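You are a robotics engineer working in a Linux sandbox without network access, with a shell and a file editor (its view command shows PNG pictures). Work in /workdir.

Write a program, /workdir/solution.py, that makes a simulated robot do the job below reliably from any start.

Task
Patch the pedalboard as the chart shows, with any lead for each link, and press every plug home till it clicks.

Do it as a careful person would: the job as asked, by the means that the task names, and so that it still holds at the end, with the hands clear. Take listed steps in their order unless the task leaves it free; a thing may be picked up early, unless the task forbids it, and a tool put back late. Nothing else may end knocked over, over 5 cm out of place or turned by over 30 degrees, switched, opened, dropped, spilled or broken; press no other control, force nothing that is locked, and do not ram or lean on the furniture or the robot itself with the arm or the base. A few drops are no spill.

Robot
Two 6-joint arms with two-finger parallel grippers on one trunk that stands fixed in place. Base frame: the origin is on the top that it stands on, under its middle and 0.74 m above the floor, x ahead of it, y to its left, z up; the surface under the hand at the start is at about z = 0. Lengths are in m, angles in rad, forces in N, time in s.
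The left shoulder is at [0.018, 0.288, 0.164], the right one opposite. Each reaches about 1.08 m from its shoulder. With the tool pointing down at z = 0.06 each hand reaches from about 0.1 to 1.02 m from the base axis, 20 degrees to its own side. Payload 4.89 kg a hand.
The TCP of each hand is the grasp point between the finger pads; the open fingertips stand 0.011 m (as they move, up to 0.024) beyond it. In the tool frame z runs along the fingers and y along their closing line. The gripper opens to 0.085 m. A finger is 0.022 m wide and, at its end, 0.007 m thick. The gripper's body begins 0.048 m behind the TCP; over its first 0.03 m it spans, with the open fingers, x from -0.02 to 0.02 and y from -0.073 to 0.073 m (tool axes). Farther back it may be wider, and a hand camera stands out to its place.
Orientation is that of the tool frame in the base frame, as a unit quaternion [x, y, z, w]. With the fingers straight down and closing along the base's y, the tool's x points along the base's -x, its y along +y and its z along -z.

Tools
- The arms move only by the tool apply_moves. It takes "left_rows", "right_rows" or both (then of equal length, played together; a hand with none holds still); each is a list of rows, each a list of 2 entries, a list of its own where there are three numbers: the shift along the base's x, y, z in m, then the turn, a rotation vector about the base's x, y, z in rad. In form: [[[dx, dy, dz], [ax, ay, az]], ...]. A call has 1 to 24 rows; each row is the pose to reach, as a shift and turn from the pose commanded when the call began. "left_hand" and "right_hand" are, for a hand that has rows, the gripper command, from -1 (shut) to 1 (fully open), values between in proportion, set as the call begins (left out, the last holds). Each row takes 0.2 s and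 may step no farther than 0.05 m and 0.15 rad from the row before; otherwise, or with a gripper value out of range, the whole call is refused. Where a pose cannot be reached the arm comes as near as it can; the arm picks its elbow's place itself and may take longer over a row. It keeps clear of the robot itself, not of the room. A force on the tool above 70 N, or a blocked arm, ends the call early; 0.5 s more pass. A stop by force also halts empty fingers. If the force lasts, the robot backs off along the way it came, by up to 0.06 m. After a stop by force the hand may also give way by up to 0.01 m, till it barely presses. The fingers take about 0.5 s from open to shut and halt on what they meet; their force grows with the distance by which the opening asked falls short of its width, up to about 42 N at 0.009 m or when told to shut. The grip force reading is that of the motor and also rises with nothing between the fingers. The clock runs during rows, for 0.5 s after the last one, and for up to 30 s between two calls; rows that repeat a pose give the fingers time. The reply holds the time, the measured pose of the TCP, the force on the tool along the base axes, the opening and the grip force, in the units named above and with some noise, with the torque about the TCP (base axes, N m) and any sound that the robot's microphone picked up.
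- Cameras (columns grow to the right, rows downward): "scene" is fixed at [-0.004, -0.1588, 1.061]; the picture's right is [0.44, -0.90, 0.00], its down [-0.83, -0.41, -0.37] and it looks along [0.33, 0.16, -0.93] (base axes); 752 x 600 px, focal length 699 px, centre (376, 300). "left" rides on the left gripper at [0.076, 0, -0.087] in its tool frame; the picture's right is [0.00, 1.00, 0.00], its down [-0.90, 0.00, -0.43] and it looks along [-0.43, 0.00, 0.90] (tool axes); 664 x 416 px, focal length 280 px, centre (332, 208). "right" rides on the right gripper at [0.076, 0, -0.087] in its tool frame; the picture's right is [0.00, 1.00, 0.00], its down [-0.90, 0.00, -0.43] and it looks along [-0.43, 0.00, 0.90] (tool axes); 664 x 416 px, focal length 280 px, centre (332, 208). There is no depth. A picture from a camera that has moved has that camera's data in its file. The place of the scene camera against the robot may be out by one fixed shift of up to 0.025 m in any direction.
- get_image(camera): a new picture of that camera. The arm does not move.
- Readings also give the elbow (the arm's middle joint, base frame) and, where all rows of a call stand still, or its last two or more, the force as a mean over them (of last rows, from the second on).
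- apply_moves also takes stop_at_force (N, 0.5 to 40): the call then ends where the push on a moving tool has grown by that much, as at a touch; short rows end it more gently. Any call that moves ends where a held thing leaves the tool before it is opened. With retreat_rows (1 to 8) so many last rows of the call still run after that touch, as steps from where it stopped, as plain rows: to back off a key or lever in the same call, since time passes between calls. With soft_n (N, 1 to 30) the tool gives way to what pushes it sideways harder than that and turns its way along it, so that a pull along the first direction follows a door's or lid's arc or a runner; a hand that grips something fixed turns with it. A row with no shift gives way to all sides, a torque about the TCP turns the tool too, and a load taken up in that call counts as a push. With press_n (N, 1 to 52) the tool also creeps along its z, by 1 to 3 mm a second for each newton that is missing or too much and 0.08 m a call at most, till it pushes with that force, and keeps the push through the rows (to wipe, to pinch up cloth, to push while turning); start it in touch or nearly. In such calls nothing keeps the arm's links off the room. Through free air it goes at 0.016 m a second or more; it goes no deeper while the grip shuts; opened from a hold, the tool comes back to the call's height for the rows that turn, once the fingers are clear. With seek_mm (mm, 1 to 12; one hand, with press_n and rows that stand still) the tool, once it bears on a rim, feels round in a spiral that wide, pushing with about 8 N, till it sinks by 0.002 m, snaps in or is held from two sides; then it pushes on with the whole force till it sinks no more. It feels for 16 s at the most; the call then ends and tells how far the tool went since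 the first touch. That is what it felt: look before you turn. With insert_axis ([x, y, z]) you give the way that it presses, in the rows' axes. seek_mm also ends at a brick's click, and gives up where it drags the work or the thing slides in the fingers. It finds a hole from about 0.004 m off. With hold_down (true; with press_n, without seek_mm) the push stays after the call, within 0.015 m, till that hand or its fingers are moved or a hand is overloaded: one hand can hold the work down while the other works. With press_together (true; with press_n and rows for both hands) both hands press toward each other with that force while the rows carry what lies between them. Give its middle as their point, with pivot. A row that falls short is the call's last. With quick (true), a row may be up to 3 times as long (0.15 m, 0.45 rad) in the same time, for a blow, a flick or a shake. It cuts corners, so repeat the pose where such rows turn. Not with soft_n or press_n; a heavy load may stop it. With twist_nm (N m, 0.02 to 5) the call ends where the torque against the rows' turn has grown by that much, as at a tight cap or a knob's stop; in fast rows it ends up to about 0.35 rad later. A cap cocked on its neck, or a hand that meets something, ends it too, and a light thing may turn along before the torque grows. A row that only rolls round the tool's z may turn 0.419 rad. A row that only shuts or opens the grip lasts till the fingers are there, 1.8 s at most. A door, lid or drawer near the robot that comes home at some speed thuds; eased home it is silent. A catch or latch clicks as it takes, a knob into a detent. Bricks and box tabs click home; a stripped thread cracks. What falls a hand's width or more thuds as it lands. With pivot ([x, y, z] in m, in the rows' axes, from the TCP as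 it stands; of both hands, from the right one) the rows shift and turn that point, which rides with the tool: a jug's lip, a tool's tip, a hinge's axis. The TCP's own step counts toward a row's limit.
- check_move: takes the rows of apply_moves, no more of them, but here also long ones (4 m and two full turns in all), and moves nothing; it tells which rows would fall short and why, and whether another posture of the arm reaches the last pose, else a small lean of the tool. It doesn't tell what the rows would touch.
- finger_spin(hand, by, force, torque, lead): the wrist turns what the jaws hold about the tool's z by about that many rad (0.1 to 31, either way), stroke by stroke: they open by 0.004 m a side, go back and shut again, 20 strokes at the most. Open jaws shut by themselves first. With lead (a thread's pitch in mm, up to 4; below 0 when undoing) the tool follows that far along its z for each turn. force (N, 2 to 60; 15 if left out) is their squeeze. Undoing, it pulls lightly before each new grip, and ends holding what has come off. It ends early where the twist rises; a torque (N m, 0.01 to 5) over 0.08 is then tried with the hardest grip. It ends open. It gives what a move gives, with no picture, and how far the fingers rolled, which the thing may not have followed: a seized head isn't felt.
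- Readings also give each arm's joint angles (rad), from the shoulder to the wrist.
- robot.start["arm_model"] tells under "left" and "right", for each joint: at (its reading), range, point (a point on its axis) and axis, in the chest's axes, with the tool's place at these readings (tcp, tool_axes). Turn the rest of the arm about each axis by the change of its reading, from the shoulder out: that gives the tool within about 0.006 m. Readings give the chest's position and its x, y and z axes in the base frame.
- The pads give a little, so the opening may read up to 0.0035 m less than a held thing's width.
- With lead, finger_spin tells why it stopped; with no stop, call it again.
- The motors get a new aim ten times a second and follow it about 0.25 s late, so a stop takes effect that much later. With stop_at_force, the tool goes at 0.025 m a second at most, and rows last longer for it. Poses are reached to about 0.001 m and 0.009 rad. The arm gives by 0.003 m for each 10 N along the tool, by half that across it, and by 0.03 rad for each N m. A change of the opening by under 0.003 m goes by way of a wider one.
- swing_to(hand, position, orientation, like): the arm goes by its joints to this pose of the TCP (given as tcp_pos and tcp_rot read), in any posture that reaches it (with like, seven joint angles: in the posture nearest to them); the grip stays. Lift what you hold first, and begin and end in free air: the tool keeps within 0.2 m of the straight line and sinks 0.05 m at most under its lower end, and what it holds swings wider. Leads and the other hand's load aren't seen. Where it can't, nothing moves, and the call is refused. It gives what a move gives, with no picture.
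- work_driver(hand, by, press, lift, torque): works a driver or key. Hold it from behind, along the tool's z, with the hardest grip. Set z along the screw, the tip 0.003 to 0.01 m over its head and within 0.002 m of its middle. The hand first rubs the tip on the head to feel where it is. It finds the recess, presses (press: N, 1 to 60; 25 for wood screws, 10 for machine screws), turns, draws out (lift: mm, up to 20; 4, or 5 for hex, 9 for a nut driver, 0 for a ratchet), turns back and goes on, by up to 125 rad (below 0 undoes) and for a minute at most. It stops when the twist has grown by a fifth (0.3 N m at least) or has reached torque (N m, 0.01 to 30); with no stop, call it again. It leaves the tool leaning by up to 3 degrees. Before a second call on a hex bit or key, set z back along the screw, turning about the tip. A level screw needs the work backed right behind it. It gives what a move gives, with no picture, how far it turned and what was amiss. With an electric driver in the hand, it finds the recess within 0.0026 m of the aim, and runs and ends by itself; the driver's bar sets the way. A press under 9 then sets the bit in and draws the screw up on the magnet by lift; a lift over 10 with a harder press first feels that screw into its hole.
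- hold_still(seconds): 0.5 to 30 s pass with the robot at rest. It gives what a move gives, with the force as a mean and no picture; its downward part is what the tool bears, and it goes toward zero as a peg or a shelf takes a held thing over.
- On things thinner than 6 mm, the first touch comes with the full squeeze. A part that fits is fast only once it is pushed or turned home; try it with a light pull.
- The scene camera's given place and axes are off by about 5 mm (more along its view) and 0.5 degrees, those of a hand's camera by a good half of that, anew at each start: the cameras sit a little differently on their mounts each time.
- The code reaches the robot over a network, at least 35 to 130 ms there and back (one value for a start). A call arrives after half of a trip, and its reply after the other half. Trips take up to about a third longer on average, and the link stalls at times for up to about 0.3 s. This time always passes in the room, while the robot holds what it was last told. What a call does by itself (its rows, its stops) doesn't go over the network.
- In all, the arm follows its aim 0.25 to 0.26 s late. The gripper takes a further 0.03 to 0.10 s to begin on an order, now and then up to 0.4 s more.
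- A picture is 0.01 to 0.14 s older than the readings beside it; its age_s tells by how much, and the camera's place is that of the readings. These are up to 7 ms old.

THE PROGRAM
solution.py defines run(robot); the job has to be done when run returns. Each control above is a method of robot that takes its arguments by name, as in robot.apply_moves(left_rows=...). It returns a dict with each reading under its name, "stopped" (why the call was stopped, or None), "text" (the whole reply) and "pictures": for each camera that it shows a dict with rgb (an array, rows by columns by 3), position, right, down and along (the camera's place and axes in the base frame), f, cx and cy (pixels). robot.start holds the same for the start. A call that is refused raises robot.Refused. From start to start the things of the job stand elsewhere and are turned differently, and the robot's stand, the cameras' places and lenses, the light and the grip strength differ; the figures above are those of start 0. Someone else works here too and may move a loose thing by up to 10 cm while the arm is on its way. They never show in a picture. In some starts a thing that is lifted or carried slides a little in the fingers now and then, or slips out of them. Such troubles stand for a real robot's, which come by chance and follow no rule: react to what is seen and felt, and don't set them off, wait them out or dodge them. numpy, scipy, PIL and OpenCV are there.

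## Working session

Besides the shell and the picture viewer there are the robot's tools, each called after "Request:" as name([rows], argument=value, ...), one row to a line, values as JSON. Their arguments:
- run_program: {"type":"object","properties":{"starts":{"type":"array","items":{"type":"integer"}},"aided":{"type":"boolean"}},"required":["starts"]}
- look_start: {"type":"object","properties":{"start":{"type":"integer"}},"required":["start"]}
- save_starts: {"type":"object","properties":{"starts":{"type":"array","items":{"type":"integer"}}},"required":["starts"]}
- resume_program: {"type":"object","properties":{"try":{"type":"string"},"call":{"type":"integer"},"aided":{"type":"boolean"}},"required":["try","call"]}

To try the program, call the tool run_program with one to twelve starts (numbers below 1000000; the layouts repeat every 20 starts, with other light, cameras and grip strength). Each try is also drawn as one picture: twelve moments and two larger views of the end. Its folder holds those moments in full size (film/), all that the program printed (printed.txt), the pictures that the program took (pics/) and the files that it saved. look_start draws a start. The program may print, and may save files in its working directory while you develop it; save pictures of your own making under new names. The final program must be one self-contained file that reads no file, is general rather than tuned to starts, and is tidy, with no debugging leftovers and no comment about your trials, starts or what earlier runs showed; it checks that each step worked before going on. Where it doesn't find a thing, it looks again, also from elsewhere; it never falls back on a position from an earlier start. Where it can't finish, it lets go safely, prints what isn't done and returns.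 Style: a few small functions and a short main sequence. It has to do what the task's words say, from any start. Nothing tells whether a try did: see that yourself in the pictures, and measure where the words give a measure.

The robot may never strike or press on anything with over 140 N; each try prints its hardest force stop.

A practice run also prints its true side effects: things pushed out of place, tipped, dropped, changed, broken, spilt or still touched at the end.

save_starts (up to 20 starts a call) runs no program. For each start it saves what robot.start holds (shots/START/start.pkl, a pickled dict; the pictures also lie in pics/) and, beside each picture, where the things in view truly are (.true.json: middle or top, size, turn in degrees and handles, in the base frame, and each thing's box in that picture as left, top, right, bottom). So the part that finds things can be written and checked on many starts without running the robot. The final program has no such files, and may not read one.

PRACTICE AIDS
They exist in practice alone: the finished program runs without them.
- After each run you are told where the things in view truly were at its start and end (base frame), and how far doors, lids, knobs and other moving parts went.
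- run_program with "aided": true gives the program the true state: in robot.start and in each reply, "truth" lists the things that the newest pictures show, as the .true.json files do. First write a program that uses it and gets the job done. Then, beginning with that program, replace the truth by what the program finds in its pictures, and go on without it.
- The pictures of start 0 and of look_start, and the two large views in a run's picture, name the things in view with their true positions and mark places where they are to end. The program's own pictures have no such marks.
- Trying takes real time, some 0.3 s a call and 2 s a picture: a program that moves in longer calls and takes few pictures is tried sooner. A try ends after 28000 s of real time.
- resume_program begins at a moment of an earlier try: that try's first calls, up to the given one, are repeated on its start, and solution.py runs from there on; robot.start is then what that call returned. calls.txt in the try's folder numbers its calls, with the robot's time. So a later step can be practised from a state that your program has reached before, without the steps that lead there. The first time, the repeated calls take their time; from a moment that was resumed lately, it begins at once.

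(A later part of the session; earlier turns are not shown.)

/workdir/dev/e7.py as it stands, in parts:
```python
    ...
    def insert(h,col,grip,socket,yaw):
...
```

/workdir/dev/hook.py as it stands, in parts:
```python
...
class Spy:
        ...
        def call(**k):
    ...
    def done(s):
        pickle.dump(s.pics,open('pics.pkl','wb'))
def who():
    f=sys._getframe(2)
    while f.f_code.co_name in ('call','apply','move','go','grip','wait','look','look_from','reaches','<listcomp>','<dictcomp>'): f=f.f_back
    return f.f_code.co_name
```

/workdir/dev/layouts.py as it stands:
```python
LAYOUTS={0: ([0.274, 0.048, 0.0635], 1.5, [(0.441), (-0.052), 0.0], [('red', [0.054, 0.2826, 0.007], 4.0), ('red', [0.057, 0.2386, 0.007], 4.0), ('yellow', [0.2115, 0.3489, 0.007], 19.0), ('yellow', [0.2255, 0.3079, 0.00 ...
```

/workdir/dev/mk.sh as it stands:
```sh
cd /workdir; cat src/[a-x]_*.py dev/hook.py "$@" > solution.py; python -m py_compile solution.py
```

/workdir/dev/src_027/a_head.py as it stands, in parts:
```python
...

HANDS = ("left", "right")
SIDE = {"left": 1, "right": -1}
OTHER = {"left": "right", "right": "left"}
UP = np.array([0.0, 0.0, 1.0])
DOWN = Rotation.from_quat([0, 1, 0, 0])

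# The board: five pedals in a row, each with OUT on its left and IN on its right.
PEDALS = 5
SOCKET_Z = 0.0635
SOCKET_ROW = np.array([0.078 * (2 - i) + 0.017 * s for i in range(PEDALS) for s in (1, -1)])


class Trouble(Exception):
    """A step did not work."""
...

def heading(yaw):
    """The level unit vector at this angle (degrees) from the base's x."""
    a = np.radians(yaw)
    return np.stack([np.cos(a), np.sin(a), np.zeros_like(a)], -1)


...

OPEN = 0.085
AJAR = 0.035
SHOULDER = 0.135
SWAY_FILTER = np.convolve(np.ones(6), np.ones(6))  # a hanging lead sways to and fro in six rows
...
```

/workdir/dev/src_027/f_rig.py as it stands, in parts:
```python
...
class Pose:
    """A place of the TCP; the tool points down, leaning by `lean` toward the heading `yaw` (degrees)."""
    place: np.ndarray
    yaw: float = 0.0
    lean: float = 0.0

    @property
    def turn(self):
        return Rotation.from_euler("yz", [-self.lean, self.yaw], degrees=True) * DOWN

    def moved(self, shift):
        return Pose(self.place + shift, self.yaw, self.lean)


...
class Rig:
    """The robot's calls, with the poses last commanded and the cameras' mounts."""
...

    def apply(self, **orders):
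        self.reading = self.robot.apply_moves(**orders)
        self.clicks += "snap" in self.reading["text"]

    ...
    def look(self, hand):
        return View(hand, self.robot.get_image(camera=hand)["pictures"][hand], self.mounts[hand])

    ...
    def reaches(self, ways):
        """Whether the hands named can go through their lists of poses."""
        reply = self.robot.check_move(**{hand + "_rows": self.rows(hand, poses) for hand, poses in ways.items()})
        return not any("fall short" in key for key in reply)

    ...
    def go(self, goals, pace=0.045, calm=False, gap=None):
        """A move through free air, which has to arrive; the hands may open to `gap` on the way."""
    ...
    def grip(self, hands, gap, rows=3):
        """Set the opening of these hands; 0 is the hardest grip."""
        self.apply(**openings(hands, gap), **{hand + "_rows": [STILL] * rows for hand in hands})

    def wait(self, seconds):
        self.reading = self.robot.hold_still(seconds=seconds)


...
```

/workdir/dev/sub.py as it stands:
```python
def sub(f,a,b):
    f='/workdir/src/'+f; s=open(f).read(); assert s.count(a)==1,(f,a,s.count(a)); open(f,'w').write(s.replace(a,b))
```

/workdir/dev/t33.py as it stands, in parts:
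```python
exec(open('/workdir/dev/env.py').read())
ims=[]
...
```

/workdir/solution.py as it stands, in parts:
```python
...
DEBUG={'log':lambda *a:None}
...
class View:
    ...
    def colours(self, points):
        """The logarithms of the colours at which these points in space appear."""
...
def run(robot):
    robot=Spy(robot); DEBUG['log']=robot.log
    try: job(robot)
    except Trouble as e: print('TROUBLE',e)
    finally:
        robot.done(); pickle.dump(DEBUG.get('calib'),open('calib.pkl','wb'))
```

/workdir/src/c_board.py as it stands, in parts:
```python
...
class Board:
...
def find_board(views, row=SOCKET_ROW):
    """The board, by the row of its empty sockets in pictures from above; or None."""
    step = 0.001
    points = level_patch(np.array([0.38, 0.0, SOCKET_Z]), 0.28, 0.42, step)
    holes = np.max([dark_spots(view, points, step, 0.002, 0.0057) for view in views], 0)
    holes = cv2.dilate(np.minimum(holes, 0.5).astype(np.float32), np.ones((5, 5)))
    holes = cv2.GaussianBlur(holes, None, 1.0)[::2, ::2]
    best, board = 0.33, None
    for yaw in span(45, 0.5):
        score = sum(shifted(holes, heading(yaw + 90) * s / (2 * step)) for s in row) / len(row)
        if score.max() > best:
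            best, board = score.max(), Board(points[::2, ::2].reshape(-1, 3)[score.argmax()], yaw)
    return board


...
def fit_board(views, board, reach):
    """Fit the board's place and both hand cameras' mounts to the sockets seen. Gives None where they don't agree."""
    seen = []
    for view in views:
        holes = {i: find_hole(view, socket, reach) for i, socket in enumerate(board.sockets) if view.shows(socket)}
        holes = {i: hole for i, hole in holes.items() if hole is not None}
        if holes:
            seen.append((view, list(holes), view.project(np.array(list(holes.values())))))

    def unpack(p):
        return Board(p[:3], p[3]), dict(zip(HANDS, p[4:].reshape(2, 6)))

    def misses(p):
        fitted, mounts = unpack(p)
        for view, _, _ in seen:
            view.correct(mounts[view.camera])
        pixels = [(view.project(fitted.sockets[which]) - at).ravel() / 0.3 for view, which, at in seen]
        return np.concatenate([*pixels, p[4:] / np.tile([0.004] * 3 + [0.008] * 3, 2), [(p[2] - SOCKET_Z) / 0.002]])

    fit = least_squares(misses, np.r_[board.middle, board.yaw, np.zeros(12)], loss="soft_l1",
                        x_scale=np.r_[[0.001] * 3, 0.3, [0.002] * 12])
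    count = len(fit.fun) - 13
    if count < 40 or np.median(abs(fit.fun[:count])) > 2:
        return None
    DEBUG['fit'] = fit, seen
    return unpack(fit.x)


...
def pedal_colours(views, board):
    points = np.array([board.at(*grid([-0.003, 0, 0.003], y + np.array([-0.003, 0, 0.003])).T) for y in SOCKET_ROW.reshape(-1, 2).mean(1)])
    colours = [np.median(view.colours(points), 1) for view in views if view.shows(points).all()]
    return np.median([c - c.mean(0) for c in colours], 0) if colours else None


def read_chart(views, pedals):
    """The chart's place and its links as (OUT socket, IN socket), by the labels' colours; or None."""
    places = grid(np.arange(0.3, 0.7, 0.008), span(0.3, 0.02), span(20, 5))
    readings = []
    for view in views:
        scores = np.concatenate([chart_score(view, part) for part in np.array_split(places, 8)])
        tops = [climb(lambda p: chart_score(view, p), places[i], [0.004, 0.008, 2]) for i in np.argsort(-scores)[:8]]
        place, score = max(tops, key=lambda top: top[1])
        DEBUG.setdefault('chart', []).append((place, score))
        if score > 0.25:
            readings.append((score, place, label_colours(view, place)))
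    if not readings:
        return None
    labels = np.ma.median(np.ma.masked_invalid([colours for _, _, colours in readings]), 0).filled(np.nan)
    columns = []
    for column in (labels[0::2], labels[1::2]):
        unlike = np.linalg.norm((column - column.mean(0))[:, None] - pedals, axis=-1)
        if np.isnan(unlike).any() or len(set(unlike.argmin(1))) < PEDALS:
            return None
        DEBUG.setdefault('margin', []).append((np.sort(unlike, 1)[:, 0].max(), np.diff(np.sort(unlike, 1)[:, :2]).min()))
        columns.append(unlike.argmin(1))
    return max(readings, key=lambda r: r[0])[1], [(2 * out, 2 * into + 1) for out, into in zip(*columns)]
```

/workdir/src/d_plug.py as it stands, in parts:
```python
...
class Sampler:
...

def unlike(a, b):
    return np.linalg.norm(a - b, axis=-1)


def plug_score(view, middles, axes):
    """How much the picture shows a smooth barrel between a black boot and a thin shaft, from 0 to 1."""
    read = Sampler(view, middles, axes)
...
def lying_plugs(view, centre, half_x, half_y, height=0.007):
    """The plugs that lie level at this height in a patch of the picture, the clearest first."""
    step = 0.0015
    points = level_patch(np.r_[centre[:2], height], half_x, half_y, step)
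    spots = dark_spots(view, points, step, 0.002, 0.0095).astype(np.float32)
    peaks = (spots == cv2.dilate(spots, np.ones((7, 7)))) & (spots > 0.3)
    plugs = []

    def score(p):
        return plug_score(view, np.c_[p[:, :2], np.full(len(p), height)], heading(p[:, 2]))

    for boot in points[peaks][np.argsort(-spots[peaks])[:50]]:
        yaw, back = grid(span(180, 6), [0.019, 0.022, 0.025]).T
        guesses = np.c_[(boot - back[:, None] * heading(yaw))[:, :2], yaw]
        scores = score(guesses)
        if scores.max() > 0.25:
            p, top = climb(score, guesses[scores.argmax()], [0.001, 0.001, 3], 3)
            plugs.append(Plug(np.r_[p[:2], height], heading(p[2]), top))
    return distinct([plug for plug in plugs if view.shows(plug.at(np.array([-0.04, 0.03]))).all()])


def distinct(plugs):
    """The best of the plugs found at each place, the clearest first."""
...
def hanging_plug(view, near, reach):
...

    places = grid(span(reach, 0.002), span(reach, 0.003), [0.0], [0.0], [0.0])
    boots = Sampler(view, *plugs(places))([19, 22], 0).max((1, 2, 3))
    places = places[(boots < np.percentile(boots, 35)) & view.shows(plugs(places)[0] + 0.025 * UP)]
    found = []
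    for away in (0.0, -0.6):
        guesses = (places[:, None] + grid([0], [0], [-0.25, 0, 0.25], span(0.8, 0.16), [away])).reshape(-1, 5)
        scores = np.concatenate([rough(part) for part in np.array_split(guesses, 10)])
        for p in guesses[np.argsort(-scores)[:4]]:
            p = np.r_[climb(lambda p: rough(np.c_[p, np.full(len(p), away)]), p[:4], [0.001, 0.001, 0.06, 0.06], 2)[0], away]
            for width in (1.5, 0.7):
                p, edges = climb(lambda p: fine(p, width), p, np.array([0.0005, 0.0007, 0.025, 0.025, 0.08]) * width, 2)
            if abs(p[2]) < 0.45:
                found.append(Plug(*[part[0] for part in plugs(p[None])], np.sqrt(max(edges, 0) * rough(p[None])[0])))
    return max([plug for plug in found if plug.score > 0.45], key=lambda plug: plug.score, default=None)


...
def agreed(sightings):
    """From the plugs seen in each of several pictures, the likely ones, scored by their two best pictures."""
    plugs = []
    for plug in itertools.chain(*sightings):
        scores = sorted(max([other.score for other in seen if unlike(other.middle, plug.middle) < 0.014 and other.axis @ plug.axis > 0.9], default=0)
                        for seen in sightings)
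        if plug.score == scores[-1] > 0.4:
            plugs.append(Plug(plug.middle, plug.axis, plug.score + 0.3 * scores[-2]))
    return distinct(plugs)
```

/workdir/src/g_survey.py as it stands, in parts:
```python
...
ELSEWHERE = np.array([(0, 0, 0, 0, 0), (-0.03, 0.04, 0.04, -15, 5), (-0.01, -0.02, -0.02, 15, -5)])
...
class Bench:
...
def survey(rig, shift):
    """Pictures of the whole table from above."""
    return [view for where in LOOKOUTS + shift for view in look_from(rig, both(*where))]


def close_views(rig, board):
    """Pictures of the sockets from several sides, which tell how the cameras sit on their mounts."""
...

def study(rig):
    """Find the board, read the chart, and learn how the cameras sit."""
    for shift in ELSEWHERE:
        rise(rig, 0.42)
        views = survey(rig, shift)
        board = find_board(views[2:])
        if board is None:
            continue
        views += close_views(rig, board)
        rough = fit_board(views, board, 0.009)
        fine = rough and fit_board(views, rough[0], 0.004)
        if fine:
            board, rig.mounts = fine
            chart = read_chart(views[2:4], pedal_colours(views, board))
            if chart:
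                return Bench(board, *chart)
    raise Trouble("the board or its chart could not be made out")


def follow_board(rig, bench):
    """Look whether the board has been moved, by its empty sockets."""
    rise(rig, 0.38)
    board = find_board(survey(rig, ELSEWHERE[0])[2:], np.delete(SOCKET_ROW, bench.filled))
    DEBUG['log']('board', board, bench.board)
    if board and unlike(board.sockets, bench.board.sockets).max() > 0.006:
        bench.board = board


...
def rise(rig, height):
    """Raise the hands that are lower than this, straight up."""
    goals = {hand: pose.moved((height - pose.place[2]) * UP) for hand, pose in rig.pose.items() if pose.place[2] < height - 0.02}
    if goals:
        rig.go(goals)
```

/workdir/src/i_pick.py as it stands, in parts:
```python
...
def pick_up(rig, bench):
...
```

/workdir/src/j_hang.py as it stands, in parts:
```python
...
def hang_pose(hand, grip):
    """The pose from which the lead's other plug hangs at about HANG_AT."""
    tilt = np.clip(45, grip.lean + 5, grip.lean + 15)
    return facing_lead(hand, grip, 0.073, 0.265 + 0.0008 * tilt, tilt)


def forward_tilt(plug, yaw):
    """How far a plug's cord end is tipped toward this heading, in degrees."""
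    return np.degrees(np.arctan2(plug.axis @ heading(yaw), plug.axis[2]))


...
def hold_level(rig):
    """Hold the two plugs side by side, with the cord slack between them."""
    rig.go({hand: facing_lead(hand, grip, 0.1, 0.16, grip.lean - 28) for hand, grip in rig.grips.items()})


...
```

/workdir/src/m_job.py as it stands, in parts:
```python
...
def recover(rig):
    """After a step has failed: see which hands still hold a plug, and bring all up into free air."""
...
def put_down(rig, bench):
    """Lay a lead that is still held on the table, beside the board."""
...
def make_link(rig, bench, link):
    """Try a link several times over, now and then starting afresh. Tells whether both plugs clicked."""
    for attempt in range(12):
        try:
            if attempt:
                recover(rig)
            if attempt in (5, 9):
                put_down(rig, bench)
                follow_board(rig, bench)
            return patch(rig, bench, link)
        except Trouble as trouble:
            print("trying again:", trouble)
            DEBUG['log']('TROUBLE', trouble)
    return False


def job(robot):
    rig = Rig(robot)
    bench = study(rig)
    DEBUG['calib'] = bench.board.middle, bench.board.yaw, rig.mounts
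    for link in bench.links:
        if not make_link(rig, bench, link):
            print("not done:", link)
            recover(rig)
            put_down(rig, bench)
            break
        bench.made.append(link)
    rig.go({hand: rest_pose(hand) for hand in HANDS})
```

```bash
cd /workdir && cp -r src dev/src_030 && cat > dev/ed1.py <<'EOF'
import sys; sys.path.insert(0,'/workdir/dev')
from sub import sub
s=open('/workdir/src/a_head.py').read()
i=s.index('\n\nOPEN = 0.085')
s=s[:i]+'\n\n'
open('/workdir/src/a_head.py','w').write(s)
sub('a_head.py','''HANDS = ("left", "right")
SIDE = {"left": 1, "right": -1}
OTHER = {"left": "right", "right": "left"}
UP = np.array([0.0, 0.0, 1.0])
DOWN = Rotation.from_quat([0, 1, 0, 0])

# The board: five pedals in a row, each with OUT on its left and IN on its right.
PEDALS = 5
SOCKET_Z = 0.0635
SOCKET_ROW = np.array([0.078 * (2 - i) + 0.017 * s for i in range(PEDALS) for s in (1, -1)])
''','''# Lengths are in m, angles in degrees and forces in N.
HANDS = ("left", "right")
SIDE = {"left": 1, "right": -1}
OTHER = {"left": "right", "right": "left"}
UP = np.array([0.0, 0.0, 1.0])
DOWN = Rotation.from_quat([0, 1, 0, 0])

# The robot.
OPEN, AJAR = 0.085, 0.035  # openings of the fingers
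BASE = np.array([0.06, 0.42, 0.0])  # the foot of the left arm's first axis
SHOULDER = 0.135  # how far the shoulder stands out from that axis
CAMERA_AT = np.array([0.076, 0.0, -0.087])  # in the tool frame
ARM_STIFFNESS = 3500  # N/m

# The board: five pedals in a row, each with OUT on its left and IN on its right.
PEDALS = 5
SOCKET_Z = 0.0635
SOCKET_ROW = np.array([0.078 * (2 - i) + 0.017 * s for i in range(PEDALS) for s in (1, -1)])

# The leads, and how the hands pass them.
TIP = 0.046  # from the middle of a plug's barrel to its tip
SHAFT = 0.030  # how deep a plug goes into its socket
HANG_AT = np.array([0.28, 0.0, 0.28])  # where a free plug hangs to be taken
INWARD = 67.5  # how far the hands turn toward each other there
CATCH_LEAN = 33  # how far a hand leans to take a hanging plug
SWAY_FILTER = np.convolve(np.ones(6), np.ones(6))  # a hanging lead sways to and fro in six rows
''')
sub('a_head.py','''at this angle (degrees) from''','''at this angle from''')
sub('f_rig.py','''toward the heading `yaw` (degrees)."""''','''toward the heading `yaw`."""''')
sub('j_hang.py','''toward this heading, in degrees."""''','''toward this heading."""''')
# refusals become troubles
sub('f_rig.py','''    def apply(self, **orders):
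        self.reading = self.robot.apply_moves(**orders)
''','''    def call(self, control, **orders):
        try:
            return control(**orders)
        except self.robot.Refused as refusal:
            raise Trouble("a call was refused: %s" % refusal)

    def apply(self, **orders):
        self.reading = self.call(self.robot.apply_moves, **orders)
''')
sub('f_rig.py','''self.robot.get_image(camera=hand)["pictures"]''','''self.call(self.robot.get_image, camera=hand)["pictures"]''')
sub('f_rig.py','''reply = self.robot.check_move(**{''','''reply = self.call(self.robot.check_move, **{''')
sub('f_rig.py','''self.reading = self.robot.hold_still(seconds=seconds)''','''self.reading = self.call(self.robot.hold_still, seconds=seconds)''')
# study
s=open('/workdir/src/g_survey.py').read()
a=s.index('def study(rig):'); b=s.index('def follow_board')
s=s[:a]+'''def read_bench(rig, shift):
    """Find the board, learn how the cameras sit, and read the chart."""
    rise(rig, 0.42)
    views = survey(rig, shift)
    board = find_board(views[2:])
    if board is None:
        raise Trouble("the board is not in sight")
    views += close_views(rig, board)
    for reach in (0.009, 0.004):
        board, rig.mounts = fit_board(views, board, reach)
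    return Bench(board, *read_chart(views[2:4], pedal_colours(views, board)))


def study(rig):
    """The bench, looked at from elsewhere till it is made out; or None."""
    for shift in ELSEWHERE:
        try:
            return read_bench(rig, shift)
        except Trouble as trouble:
            print("Looking again:", trouble)
    return None


'''+s[b:]
open('/workdir/src/g_survey.py','w').write(s)
sub('c_board.py','''to the sockets seen. Gives None where they don't agree."""''','''to the sockets seen within reach of their supposed places."""''')
sub('c_board.py','''np.median(abs(fit.fun[:count])) > 2:
        return None
''','''np.median(abs(fit.fun[:count])) > 2:
        raise Trouble("the pictures don't agree on the sockets")
''')
sub('c_board.py','''    return np.median([c - c.mean(0) for c in colours], 0) if colours else None
''','''    if not colours:
        raise Trouble("no picture shows all pedals")
    return np.median([c - c.mean(0) for c in colours], 0)
''')
sub('c_board.py','''by the labels' colours; or None."""''','''by the labels' colours."""''')
sub('c_board.py','''    if not readings:
        return None
''','''    if not readings:
        raise Trouble("the chart is not in sight")
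''')
sub('c_board.py','''        unlike = np.linalg.norm((column - column.mean(0))[:, None] - pedals, axis=-1)
        if np.isnan(unlike).any() or len(set(unlike.argmin(1))) < PEDALS:
            return None
        DEBUG.setdefault('margin', []).append((np.sort(unlike, 1)[:, 0].max(), np.diff(np.sort(unlike, 1)[:, :2]).min()))
        columns.append(unlike.argmin(1))
''','''        misfits = unlike((column - column.mean(0))[:, None], pedals)
        if np.isnan(misfits).any() or len(set(misfits.argmin(1))) < PEDALS:
            raise Trouble("the chart's labels don't match the pedals")
        DEBUG.setdefault('margin', []).append((np.sort(misfits, 1)[:, 0].max(), np.diff(np.sort(misfits, 1)[:, :2]).min()))
        columns.append(misfits.argmin(1))
''')
sub('c_board.py','''places[i], [0.004, 0.008, 2]) for i in np.argsort(-scores)[:8]]''','''place, [0.004, 0.008, 2]) for place in best(places, scores, 8)]''')
sub('c_board.py','''    best, board = 0.33, None
''','''    top, board = 0.33, None
''')
sub('c_board.py','''        if score.max() > best:
            best, board =''','''        if score.max() > top:
            top, board =''')
sub('d_plug.py','''def unlike(a, b):
    return np.linalg.norm(a - b, axis=-1)


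''','')
sub('a_head.py','''def heading(yaw):''','''def unlike(a, b):
    """The distance between places, or between colours."""
    return np.linalg.norm(a - b, axis=-1)


def heading(yaw):''')
sub('d_plug.py','''points[peaks][np.argsort(-spots[peaks])[:50]]''','''best(points[peaks], spots[peaks], 50)''')
sub('d_plug.py','''guesses[np.argsort(-scores)[:4]]''','''best(guesses, scores, 4)''')
sub('d_plug.py','''    return distinct(plugs)
''','''    return distinct(plugs)


''')
s=open('/workdir/src/m_job.py').read()
s=s[:s.index('def job(robot):')].replace('"trying again:"','"Trying again:"')+'''def come_clear(rig, bench):
    """Lay down whatever is still held, and bring both hands to rest above the table."""
    for _ in range(3):
        try:
            recover(rig)
            return put_down(rig, bench)
        except Trouble as trouble:
            print("Trying again:", trouble)
    rig.grip(HANDS, AJAR)
    print("Not done: the hands have let go, but could not be brought to rest.")


def job(robot):
    rig = Rig(robot)
    bench = study(rig)
    if bench is None:
        print("Not done: no link is made, as the board or its chart could not be made out.")
        return
    DEBUG['calib'] = bench.board.middle, bench.board.yaw, rig.mounts
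    for link in bench.links:
        if not make_link(rig, bench, link):
            break
        bench.made.append(link)
    come_clear(rig, bench)
    for out, into in bench.links[len(bench.made):]:
        print("Not done: OUT of pedal %d to IN of pedal %d, counted from the left." % (out // 2 + 1, into // 2 + 1))
'''
open('/workdir/src/m_job.py','w').write(s)
EOF
python dev/ed1.py && sed -i "s/in ('call','apply'/in ('call','call','apply'/" dev/hook.py
cat > dev/final.sh <<'EOF'
cd /workdir; cat $(ls src/[a-x]_*.py | grep -v zdebug) | grep -v DEBUG | sed 's/^def job(robot)/def run(robot)/' > solution.py; python -m py_compile solution.py
EOF
sh dev/final.sh; python -m pyflakes solution.py 2>&1 | head; python -m pycodestyle --max-line-length=150 solution.py 2>&1 | head; awk '{ if (length($0)>120) n++; if (length($0)>m) m=length($0)} END {print n, m, NR}' solution.py; sed -n 1,85p solution.py
```

```text
python3.13: No module named pyflakes
python3.13: No module named pycodestyle
28 149 1294
"""Patch the pedalboard as its chart shows.

For each link, one hand lifts a lead by a plug, and the hands take the two
plugs in turn as they hang tip down. Each hand's camera then measures how the
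other hand holds its plug, and both plugs are pressed home till they click.
"""
import itertools
import time
from dataclasses import dataclass, field, replace

import cv2
import numpy as np
from scipy.optimize import least_squares
from scipy.spatial.transform import Rotation

# Lengths are in m, angles in degrees and forces in N.
HANDS = ("left", "right")
SIDE = {"left": 1, "right": -1}
OTHER = {"left": "right", "right": "left"}
UP = np.array([0.0, 0.0, 1.0])
DOWN = Rotation.from_quat([0, 1, 0, 0])

# The robot.
OPEN, AJAR = 0.085, 0.035  # openings of the fingers
BASE = np.array([0.06, 0.42, 0.0])  # the foot of the left arm's first axis
SHOULDER = 0.135  # how far the shoulder stands out from that axis
CAMERA_AT = np.array([0.076, 0.0, -0.087])  # in the tool frame
ARM_STIFFNESS = 3500  # N/m

# The board: five pedals in a row, each with OUT on its left and IN on its right.
PEDALS = 5
SOCKET_Z = 0.0635
SOCKET_ROW = np.array([0.078 * (2 - i) + 0.017 * s for i in range(PEDALS) for s in (1, -1)])

# The leads, and how the hands pass them.
TIP = 0.046  # from the middle of a plug's barrel to its tip
SHAFT = 0.030  # how deep a plug goes into its socket
HANG_AT = np.array([0.28, 0.0, 0.28])  # where a free plug hangs to be taken
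INWARD = 67.5  # how far the hands turn toward each other there
CATCH_LEAN = 33  # how far a hand leans to take a hanging plug
SWAY_FILTER = np.convolve(np.ones(6), np.ones(6))  # a hanging lead sways to and fro in six rows


class Trouble(Exception):
    """A step did not work."""


def unit(v):
    return v / np.linalg.norm(v, axis=-1, keepdims=True)


def unlike(a, b):
    """The distance between places, or between colours."""
    return np.linalg.norm(a - b, axis=-1)


def heading(yaw):
    """The level unit vector at this angle from the base's x."""
    a = np.radians(yaw)
    return np.stack([np.cos(a), np.sin(a), np.zeros_like(a)], -1)


def bearing(v):
    return np.degrees(np.arctan2(v[1], v[0]))


def wrap(angle):
    return (angle + 180) % 360 - 180


def grid(*ranges):
    """All combinations of the values, one to a row."""
    return np.stack(np.meshgrid(*ranges, indexing="ij"), -1).reshape(-1, len(ranges))


def span(half, step):
    return np.arange(-round(half / step), round(half / step) + 1) * step


# ---------------------------------------------------------------- pictures

class View:
    """A picture and the place of its camera, corrected for how the camera sits on its mount."""

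    def __init__(self, camera, picture, mount=np.zeros(6)):
```

```bash
cd /workdir && head -c 900 dev/layouts.py; echo; cat dev/t29.py dev/lg.py; ls runs/030_start149; ls runs/030_start149/film; cat shots/0/*/000_scene.true.json 2>/dev/null | head -c 300; ls shots/0 shots/0/*
```

```text
LAYOUTS={0: ([0.274, 0.048, 0.0635], 1.5, [(0.441), (-0.052), 0.0], [('red', [0.054, 0.2826, 0.007], 4.0), ('red', [0.057, 0.2386, 0.007], 4.0), ('yellow', [0.2115, 0.3489, 0.007], 19.0), ('yellow', [0.2255, 0.3079, 0.007], 19.0), ('purple', [0.102, -0.1664, 0.007], 4.0), ('purple', [0.104, -0.2104, 0.007], 4.0), ('grey', [0.16, -0.2726, 0.007], -4.0), ('grey', [0.157, -0.3166, 0.007], -4.0), ('pink', [0.234, -0.4172, 0.007], 5.0), ('pink', [0.238, -0.4612, 0.007], 5.0)]), 1: ([0.352, 0.108, 0.0635], 3.5, [(0.523), (-0.049), 7.0], [('red', [0.1602, 0.3253, 0.007], -24.000000000000004), ('yellow', [0.2477, 0.4065, 0.007], 16.0), ('yellow', [0.2597, 0.3645, 0.007], 16.0), ('grey', [0.248, -0.2339, 0.007], 26.999999999999996), ('grey', [0.268, -0.2729, 0.007], 26.999999999999996), ('pink', [0.3515, -0.3471, 0.007], -20.0), ('pink', [0.3375, -0.3891, 0.007], -20.0), ('red', [0.1422, 0.2853, 
exec(open('/workdir/dev/env.py').read())
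run=sys.argv[1]; lo,hi=map(int,sys.argv[2].split('-'))
ims=[]
for p in shots(run):
    if lo<=p['n']<=hi:
        im=rgb(p['view']).copy(); cv2.putText(im,'%d %s'%(p['n'],p['cam']),(5,20),0,0.6,(255,255,0),2); ims.append(im)
save(tile(ims,int(sys.argv[3]) if len(sys.argv)>3 else 2),scale=float(sys.argv[4]) if len(sys.argv)>4 else 1)
import sys,re
f=sys.argv[1]; pat=sys.argv[2] if len(sys.argv)>2 else '.'; w=int(sys.argv[3]) if len(sys.argv)>3 else 150
lo,hi=(map(int,sys.argv[4].split('-')) if len(sys.argv)>4 else (0,1e9))
for l in open(f'/workdir/runs/{f}/log.txt'):
    if not l[0].isdigit(): continue
    if re.search(pat,l) and lo<=int(l.split()[0])<=hi:
        l=re.sub(r"'head pan[^\]]*\]'|Plug\(middle=|axis=|score=|np\.float32|(?<=\.\d{4})\d+|apply_moves |np\.float64|array|_rows'|'|r\d+ ",'',l.rstrip()); l=re.sub(r'\s+',' ',l); print(l[:w])
calib.pkl
calls.txt
film
film.png
log.txt
pics
pics.pkl
printed.txt
solution.py
00_0s.png
01_28s.png
02_53s.png
03_85s.png
04_112s.png
05_146s.png
06_185s.png
07_231s.png
08_292s.png
09_387s.png
10_477s.png
11_586s.png
{"time_s": 0.0, "things": [{"name": "red patch lead", "centre": [0.165, 0.269, 0.003], "corners": [[0.08, 0.285, 0.007], [0.083, 0.241, 0.007], [0.232, 0.253, 0.002], [0.232, 0.291, 0.002]], "top_z": 0.007, "box": [124, 298, 193, 394]}, {"name": "red jack plug", "centre": [0.045, 0.282, 0.007], "sizshots/0/start.pkl

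shots/0:
pics
start.pkl

shots/0/pics:
000_left.json
000_left.png
000_left.true.json
000_right.json
000_right.png
000_right.true.json
000_scene.json
000_scene.png
000_scene.true.json
```

```bash
cd /workdir && cat > dev/fault.py <<'EOF'
def run(robot):
    robot=Spy(robot); DEBUG['log']=robot.log
    G=globals(); real={k:G[k] for k in ('study','patch','plug_in','enter','catch','measure_grips','take_plug','pick_up')}
    st=dict(n={})
    def once(key,times=1):
        st['n'][key]=st['n'].get(key,0)+1
        return st['n'][key]<=times
    def study_(rig):
        b=real['study'](rig); st['b']=b
        st['L']=min(LAYOUTS,key=lambda k:np.linalg.norm(np.array(LAYOUTS[k][0])-b.board.middle))
        st['F']=FAULTS[st['L']]; print('fault',st['F'])
        b.links=b.links[:st['F'][1]]
        return b
    def is_(name,link): return st['F'][0]==name and len(st['b'].made)==link
    def patch_(rig,bench,link):
        if is_('shift',1) and once('shift'): bench.board=Board(bench.board.middle+[0.02,0.015,0],bench.board.yaw+2)
        if is_('giveup',1):
            if not rig.grips: pick_up(rig,bench)
            raise Trouble('injected')
        if is_('putdown',1) and st['n'].get('pd') and once('pd',5): raise Trouble('injected')
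        return real['patch'](rig,bench,link)
    def plug_in_(rig,bench,link):
        if is_('putdown',1) and once('pd'): raise Trouble('injected')
        return real['plug_in'](rig,bench,link)
    def enter_(rig,hand,aim):
        if is_('slip1',2) and once('s2'): rig.grip([hand],0.03); rig.wait(0.5); rig.grip([hand],0)
        real['enter'](rig,hand,aim)
        if is_('drawout',1) and not once('d1') and once('d2'): raise Trouble('injected')
    def catch_(rig,hand):
        if is_('drop',1) and once('drop'):
            h=OTHER[hand]; rig.go({h:hang_pose(h,rig.grips[h])},calm=True); rig.grip([h],0.03); rig.wait(0.5); rig.grip([h],0)
        if is_('droptop',0) and once('drop'):
            h=OTHER[hand]; rig.grip([h],0.03); rig.wait(0.5); rig.grip([h],0)
        return real['catch'](rig,hand)
    def measure_(rig):
        if is_('slip1',1) and once('s1'):
            hold_level(rig); rig.grip(['left'],0.03); rig.wait(0.5); rig.grip(['left'],0)
        return real['measure_grips'](rig)
    G.update(study=study_,patch=patch_,plug_in=plug_in_,enter=enter_,catch=catch_,measure_grips=measure_)
    try: job(robot)
    finally:
        robot.done(); pickle.dump(DEBUG.get('calib'),open('calib.pkl','wb'))
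FAULTS={2:('putdown',2),3:('shift',2),4:('drawout',2),5:('giveup',2),6:('drop',2),7:('droptop',1),8:('slip1',3)}
EOF
sh dev/mk.sh dev/layouts.py dev/fault.py
```

```text
(no output)
```

Request:
run_program(starts=[2,3,4,5,6,7,8], aided=true)

```text
start 2: the program ran to its end; ended at 383 s after 283 calls; force stops 0; side effects: none; picture: runs/031_start2/film.png
truly, at the start (base frame, m): red patch lead middle [0.307, 0.384, 0.003]; red jack plug middle [0.221, 0.469, 0.007], turned -124.0 degrees; red jack plug middle [0.196, 0.433, 0.007], turned -124.0 degrees; yellow patch lead middle [0.311, 0.3, 0.003]; purple patch lead middle [0.526, -0.154, 0.003]; purple jack plug middle [0.405, -0.157, 0.007], turned -78.0 degrees; purple jack plug middle [0.414, -0.2, 0.007], turned -78.0 degrees; grey patch lead middle [0.364, -0.136, 0.003]; grey jack plug middle [0.243, -0.156, 0.007], turned -72.0 degrees; grey jack plug middle [0.26, -0.197, 0.007], turned -68.0 degrees; pink patch lead middle [0.523, -0.337, 0.003]; pink jack plug middle [0.402, -0.351, 0.007], turned -73.0 degrees; pink jack plug middle [0.415, -0.393, 0.007], turned -73.0 degrees; patch chart middle [0.655, 0.2, 0.133], turned -88.0 degrees; pedalboard middle [0.402, 0.094, 0.039], turned -83.0 degrees; valve shield middle [0.47, 0.526, 0.029], turned -90.0 degrees
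truly, at the end (base frame, m): red patch lead middle [0.307, 0.384, 0.003]; red jack plug middle [0.221, 0.469, 0.007], turned -124.0 degrees; red jack plug middle [0.196, 0.433, 0.007], turned -124.0 degrees; yellow patch lead middle [0.444, 0.059, 0.173]; yellow jack plug middle [0.463, -0.038, 0.071], turned 11.0 degrees; yellow jack plug middle [0.438, 0.16, 0.071], turned 167.0 degrees; purple patch lead middle [0.489, 0.017, 0.114]; purple jack plug middle [0.444, 0.116, 0.071], turned -131.0 degrees; purple jack plug middle [0.467, -0.072, 0.071], turned -7.0 degrees; grey patch lead middle [0.38, -0.216, 0.019]; grey jack plug middle [0.296, -0.216, 0.007], turned 39.0 degrees; grey jack plug middle [0.27, -0.171, 0.009], turned -144.0 degrees; pink patch lead middle [0.523, -0.337, 0.003]; pink jack plug middle [0.402, -0.351, 0.007], turned -73.0 degrees; pink jack plug middle [0.415, -0.393, 0.007], turned -73.0 degrees
fault ('putdown', 2)
Trying again: injected
Trying again: injected
Trying again: injected
Trying again: injected
Trying again: injected

start 3: the program ran to its end; ended at 499 s after 361 calls; force stops 0; side effects: none; picture: runs/031_start3/film.png
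truly, at the start (base frame, m): red patch lead middle [0.454, 0.375, 0.003]; red jack plug middle [0.335, 0.399, 0.007], turned -90.0 degrees; red jack plug middle [0.335, 0.355, 0.007], turned -90.0 degrees; yellow patch lead middle [0.221, 0.245, 0.003]; yellow jack plug middle [0.11, 0.196, 0.007], turned -56.0 degrees; yellow jack plug middle [0.135, 0.159, 0.007], turned -56.0 degrees; purple patch lead middle [0.222, -0.244, 0.003]; purple jack plug middle [0.129, -0.168, 0.007], turned -121.0 degrees; purple jack plug middle [0.106, -0.205, 0.007], turned -121.0 degrees; grey patch lead middle [0.413, -0.39, 0.003]; grey jack plug middle [0.334, -0.298, 0.007], turned -129.0 degrees; grey jack plug middle [0.306, -0.333, 0.007], turned -129.0 degrees; pink patch lead middle [0.282, -0.358, 0.003]; pink jack plug middle [0.2, -0.269, 0.007], turned -126.0 degrees; pink jack plug middle [0.174, -0.305, 0.007], turned -126.0 degrees; patch chart middle [0.529, 0.1, 0.133], turned -85.0 degrees
truly, at the end (base frame, m): red patch lead middle [0.301, -0.142, 0.174]; red jack plug middle [0.271, -0.237, 0.076], turned -55.0 degrees; red jack plug middle [0.34, -0.049, 0.073], turned 154.0 degrees; yellow patch lead middle [0.292, -0.189, 0.182]; yellow jack plug middle [0.26, -0.269, 0.081], turned -28.0 degrees; yellow jack plug middle [0.325, -0.09, 0.074], turned 164.0 degrees; purple patch lead middle [0.222, -0.243, 0.003]; purple jack plug middle [0.128, -0.168, 0.007], turned -121.0 degrees; purple jack plug middle [0.104, -0.21, 0.009], turned -117.0 degrees; grey patch lead middle [0.39, -0.246, 0.016]; grey jack plug middle [0.31, -0.276, 0.023], turned 101.0 degrees; grey jack plug middle [0.28, -0.316, 0.01], turned -118.0 degrees; pink patch lead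 middle [0.284, -0.358, 0.003]; pink jack plug middle [0.174, -0.305, 0.007], turned -126.0 degrees
fault ('shift', 2)
Trying again: the sockets are not where they were
Trying again: the sockets are not where they were
Trying again: a plug sits badly in the fingers
Trying again: the sockets are not where they were
Trying again: a plug sits badly in the fingers

start 4: the program ran to its end; ended at 284 s after 210 calls; force stops 0; side effects: none; picture: runs/031_start4/film.png
truly, at the start (base frame, m): red patch lead middle [0.507, 0.377, 0.003]; red jack plug middle [0.386, 0.367, 0.007], turned -75.0 degrees; red jack plug middle [0.398, 0.325, 0.007], turned -75.0 degrees; yellow patch lead middle [0.372, 0.231, 0.003]; yellow jack plug middle [0.268, 0.293, 0.007], turned -110.0 degrees; yellow jack plug middle [0.252, 0.252, 0.007], turned -110.0 degrees; purple patch lead middle [0.392, -0.296, 0.003]; purple jack plug middle [0.277, -0.263, 0.007], turned -98.0 degrees; purple jack plug middle [0.271, -0.306, 0.007], turned -98.0 degrees; grey patch lead middle [0.483, -0.369, 0.003]; grey jack plug middle [0.369, -0.327, 0.007], turned -99.0 degrees; grey jack plug middle [0.362, -0.371, 0.007], turned -99.0 degrees; pink patch lead middle [0.38, -0.436, 0.003]; pink jack plug middle [0.259, -0.426, 0.007], turned -84.0 degrees; pink jack plug middle [0.264, -0.47, 0.007], turned -84.0 degrees; patch chart middle [0.592, -0.011, 0.133], turned -100.0 degrees
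truly, at the end (base frame, m): red patch lead middle [0.386, -0.101, 0.161]; red jack plug middle [0.404, -0.195, 0.071], turned -19.0 degrees; red jack plug middle [0.391, -0.005, 0.071], turned 176.0 degrees; yellow patch lead middle [0.438, -0.063, 0.154]; yellow jack plug middle [0.388, 0.039, 0.071], turned -157.0 degrees; yellow jack plug middle [0.402, -0.161, 0.071], turned -37.0 degrees; purple patch lead middle [0.392, -0.296, 0.003]; purple jack plug middle [0.277, -0.263, 0.007], turned -98.0 degrees; purple jack plug middle [0.271, -0.306, 0.007], turned -98.0 degrees; grey patch lead middle [0.483, -0.369, 0.003]; grey jack plug middle [0.369, -0.327, 0.007], turned -99.0 degrees; grey jack plug middle [0.362, -0.371, 0.007], turned -99.0 degrees; pink patch lead middle [0.38, -0.436, 0.003]; pink jack plug middle [0.259, -0.426, 0.007], turned -84.0 degrees; pink jack plug middle [0.264, -0.47, 0.007], turned -84.0 degrees
fault ('drawout', 2)
Trying again: injected

start 5: the program ran to its end; ended at 340 s after 238 calls; force stops 0; side effects: none; picture: runs/031_start5/film.png
truly, at the start (base frame, m): red patch lead middle [0.382, 0.429, 0.003]; red jack plug middle [0.261, 0.44, 0.007], turned -84.0 degrees; red jack plug middle [0.265, 0.396, 0.007], turned -84.0 degrees; yellow patch lead middle [0.319, 0.339, 0.003]; yellow jack plug middle [0.198, 0.344, 0.007], turned -82.0 degrees; yellow jack plug middle [0.204, 0.301, 0.007], turned -82.0 degrees; purple patch lead middle [0.285, -0.165, 0.003]; purple jack plug middle [0.167, -0.131, 0.007], turned -93.0 degrees; purple jack plug middle [0.165, -0.174, 0.007], turned -93.0 degrees; grey patch lead middle [0.281, -0.364, 0.003]; grey jack plug middle [0.181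, -0.305, 0.007], turned -119.0 degrees; grey jack plug middle [0.16, -0.344, 0.007], turned -119.0 degrees; pink patch lead middle [0.456, -0.399, 0.003]; pink jack plug middle [0.335, -0.404, 0.007], turned -77.0 degrees; pink jack plug middle [0.345, -0.447, 0.007], turned -77.0 degrees; patch chart middle [0.583, 0.018, 0.133], turned -98.0 degrees
truly, at the end (base frame, m): red patch lead middle [0.353, -0.026, 0.174]; red jack plug middle [0.36, -0.122, 0.071], turned -21.0 degrees; red jack plug middle [0.365, 0.068, 0.071], turned 174.0 degrees; yellow patch lead middle [0.42, 0.331, 0.004]; yellow jack plug middle [0.314, 0.362, 0.008], turned -87.0 degrees; yellow jack plug middle [0.292, 0.325, 0.007], turned -97.0 degrees; purple patch lead middle [0.285, -0.165, 0.003]; purple jack plug middle [0.167, -0.131, 0.007], turned -93.0 degrees; purple jack plug middle [0.165, -0.174, 0.007], turned -93.0 degrees; grey patch lead middle [0.288, -0.364, 0.003]; grey jack plug middle [0.194, -0.299, 0.007], turned -121.0 degrees; grey jack plug middle [0.163, -0.339, 0.007], turned -116.0 degrees; pink patch lead middle [0.421, -0.261, 0.005]; pink jack plug middle [0.314, -0.252, 0.02], turned -72.0 degrees; pink jack plug middle [0.298, -0.253, 0.007], turned -102.0 degrees
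fault ('giveup', 2)
Trying again: injected
Trying again: injected
Trying again: injected
Trying again: injected
Trying again: injected
Trying again: injected
Trying again: injected
Trying again: injected
Trying again: injected
Trying again: injected
Trying again: injected
Trying again: injected
Not done: OUT of pedal 5 to IN of pedal 2, counted from the left.

start 6: the program ran to its end; ended at 408 s after 294 calls; force stops 0; side effects: none; picture: runs/031_start6/film.png
truly, at the start (base frame, m): red patch lead middle [0.338, 0.453, 0.003]; red jack plug middle [0.222, 0.489, 0.007], turned -96.0 degrees; red jack plug middle [0.217, 0.445, 0.007], turned -96.0 degrees; yellow patch lead middle [0.483, 0.355, 0.003]; yellow jack plug middle [0.367, 0.388, 0.007], turned -95.0 degrees; yellow jack plug middle [0.363, 0.344, 0.007], turned -95.0 degrees; purple patch lead middle [0.45, -0.187, 0.003]; purple jack plug middle [0.333, -0.156, 0.007], turned -94.0 degrees; purple jack plug middle [0.33, -0.2, 0.007], turned -95.0 degrees; pink patch lead middle [0.296, -0.287, 0.003]; pink jack plug middle [0.176, -0.273, 0.007], turned -86.0 degrees; pink jack plug middle [0.179, -0.317, 0.007], turned -86.0 degrees; patch chart middle [0.651, 0.064, 0.133], turned -84.0 degrees; pedalboard middle [0.384, 0.083, 0.039], turned -99.0 degrees
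truly, at the end (base frame, m): red patch lead middle [0.338, 0.453, 0.003]; red jack plug middle [0.222, 0.489, 0.007], turned -96.0 degrees; red jack plug middle [0.217, 0.445, 0.007], turned -96.0 degrees; yellow patch lead middle [0.483, 0.355, 0.003]; yellow jack plug middle [0.367, 0.388, 0.007], turned -95.0 degrees; yellow jack plug middle [0.363, 0.344, 0.007], turned -95.0 degrees; purple patch lead middle [0.32, -0.064, 0.073]; purple jack plug middle [0.299, 0.04, 0.03], turned 139.0 degrees; purple jack plug middle [0.243, 0.007, 0.015], turned 99.0 degrees; grey patch lead middle [0.448, -0.009, 0.102]; grey jack plug middle [0.4, -0.095, 0.071], turned 172.0 degrees; grey jack plug middle [0.43, 0.093, 0.071], turned -7.0 degrees; pink patch lead middle [0.404, 0.041, 0.166]; pink jack plug middle [0.405, -0.061, 0.071], turned -3.0 degrees; pink jack plug middle [0.437, 0.136, 0.071], turned -168.0 degrees
fault ('drop', 2)
Trying again: a plug sits badly in the fingers
Trying again: a plug sits badly in the fingers
Trying again: no plug hangs from the lead

start 7: the program ran to its end; ended at 214 s after 156 calls; force stops 0; side effects: none; picture: runs/031_start7/film.png
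truly, at the start (base frame, m): red patch lead middle [0.318, 0.392, 0.006]; red jack plug middle [0.199, 0.437, 0.007], turned -103.0 degrees; red jack plug middle [0.204, 0.39, 0.007], turned -102.0 degrees; yellow patch lead middle [0.353, 0.337, 0.004]; yellow jack plug middle [0.233, 0.354, 0.007], turned -88.0 degrees; yellow jack plug middle [0.234, 0.31, 0.007], turned -89.0 degrees; purple patch lead middle [0.401, -0.208, 0.003]; purple jack plug middle [0.28, -0.201, 0.007], turned -83.0 degrees; purple jack plug middle [0.285, -0.244, 0.007], turned -83.0 degrees; grey patch lead middle [0.235, -0.109, 0.003]; grey jack plug middle [0.128, -0.165, 0.007], turned -52.0 degrees; grey jack plug middle [0.155, -0.199, 0.007], turned -52.0 degrees; pink patch lead middle [0.438, -0.362, 0.003]; pink jack plug middle [0.331, -0.417, 0.007], turned -52.0 degrees; pink jack plug middle [0.358, -0.452, 0.007], turned -52.0 degrees; patch chart middle [0.601, 0.072, 0.133], turned -91.0 degrees
truly, at the end (base frame, m): red patch lead middle [0.318, 0.392, 0.006]; red jack plug middle [0.199, 0.437, 0.007], turned -103.0 degrees; red jack plug middle [0.204, 0.39, 0.007], turned -102.0 degrees; yellow patch lead middle [0.353, 0.337, 0.004]; yellow jack plug middle [0.233, 0.354, 0.007], turned -88.0 degrees; yellow jack plug middle [0.234, 0.31, 0.007], turned -89.0 degrees; purple patch lead middle [0.401, -0.208, 0.003]; purple jack plug middle [0.28, -0.201, 0.007], turned -83.0 degrees; purple jack plug middle [0.285, -0.244, 0.007], turned -83.0 degrees; grey patch lead middle [0.389, -0.026, 0.172]; grey jack plug middle [0.418, -0.116, 0.071], turned 17.0 degrees; grey jack plug middle [0.38, 0.07, 0.071], turned -150.0 degrees; pink patch lead middle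 [0.438, -0.362, 0.003]; pink jack plug middle [0.331, -0.417, 0.007], turned -52.0 degrees; pink jack plug middle [0.358, -0.452, 0.007], turned -52.0 degrees
fault ('droptop', 1)
Trying again: no plug hangs from the lead

start 8: the program ran to its end; ended at 494 s after 357 calls; force stops 0; side effects: none; picture: runs/031_start8/film.png
truly, at the start (base frame, m): red patch lead middle [0.504, 0.5, 0.003]; red jack plug middle [0.385, 0.471, 0.007], turned -63.0 degrees; red jack plug middle [0.405, 0.432, 0.007], turned -63.0 degrees; yellow patch lead middle [0.42, 0.329, 0.003]; yellow jack plug middle [0.308, 0.375, 0.007], turned -102.0 degrees; yellow jack plug middle [0.299, 0.332, 0.007], turned -102.0 degrees; purple patch lead middle [0.335, -0.13, 0.003]; purple jack plug middle [0.215, -0.112, 0.007], turned -90.0 degrees; purple jack plug middle [0.217, -0.156, 0.007], turned -88.0 degrees; grey patch lead middle [0.425, -0.255, 0.003]; grey jack plug middle [0.306, -0.235, 0.007], turned -89.0 degrees; grey jack plug middle [0.307, -0.279, 0.007], turned -89.0 degrees; pink patch lead middle [0.304, -0.365, 0.003]; pink jack plug middle [0.192, -0.318, 0.007], turned -102.0 degrees; pink jack plug middle [0.183, -0.361, 0.007], turned -102.0 degrees; patch chart middle [0.656, 0.173, 0.133], turned -94.0 degrees
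truly, at the end (base frame, m): red patch lead middle [0.504, 0.5, 0.003]; red jack plug middle [0.385, 0.471, 0.007], turned -63.0 degrees; red jack plug middle [0.405, 0.432, 0.007], turned -63.0 degrees; yellow patch lead middle [0.42, 0.329, 0.003]; yellow jack plug middle [0.308, 0.375, 0.007], turned -102.0 degrees; yellow jack plug middle [0.299, 0.332, 0.007], turned -102.0 degrees; purple patch lead middle [0.452, -0.007, 0.176]; purple jack plug middle [0.43, -0.1, 0.071], turned -2.0 degrees; purple jack plug middle [0.453, 0.089, 0.071], turned 175.0 degrees; grey patch lead middle [0.433, 0.033, 0.145]; grey jack plug middle [0.434, -0.066, 0.071], turned 1.0 degrees; grey jack plug middle [0.458, 0.133, 0.071], turned -170.0 degrees; pink patch lead middle [0.426, 0.075, 0.162]; pink jack plug middle [0.439, -0.022, 0.071], turned -23.0 degrees; pink jack plug middle [0.462, 0.167, 0.071], turned -168.0 degrees
fault ('slip1', 3)
Trying again: a plug sits badly in the fingers
Trying again: a plug has slipped out of the fingers
```

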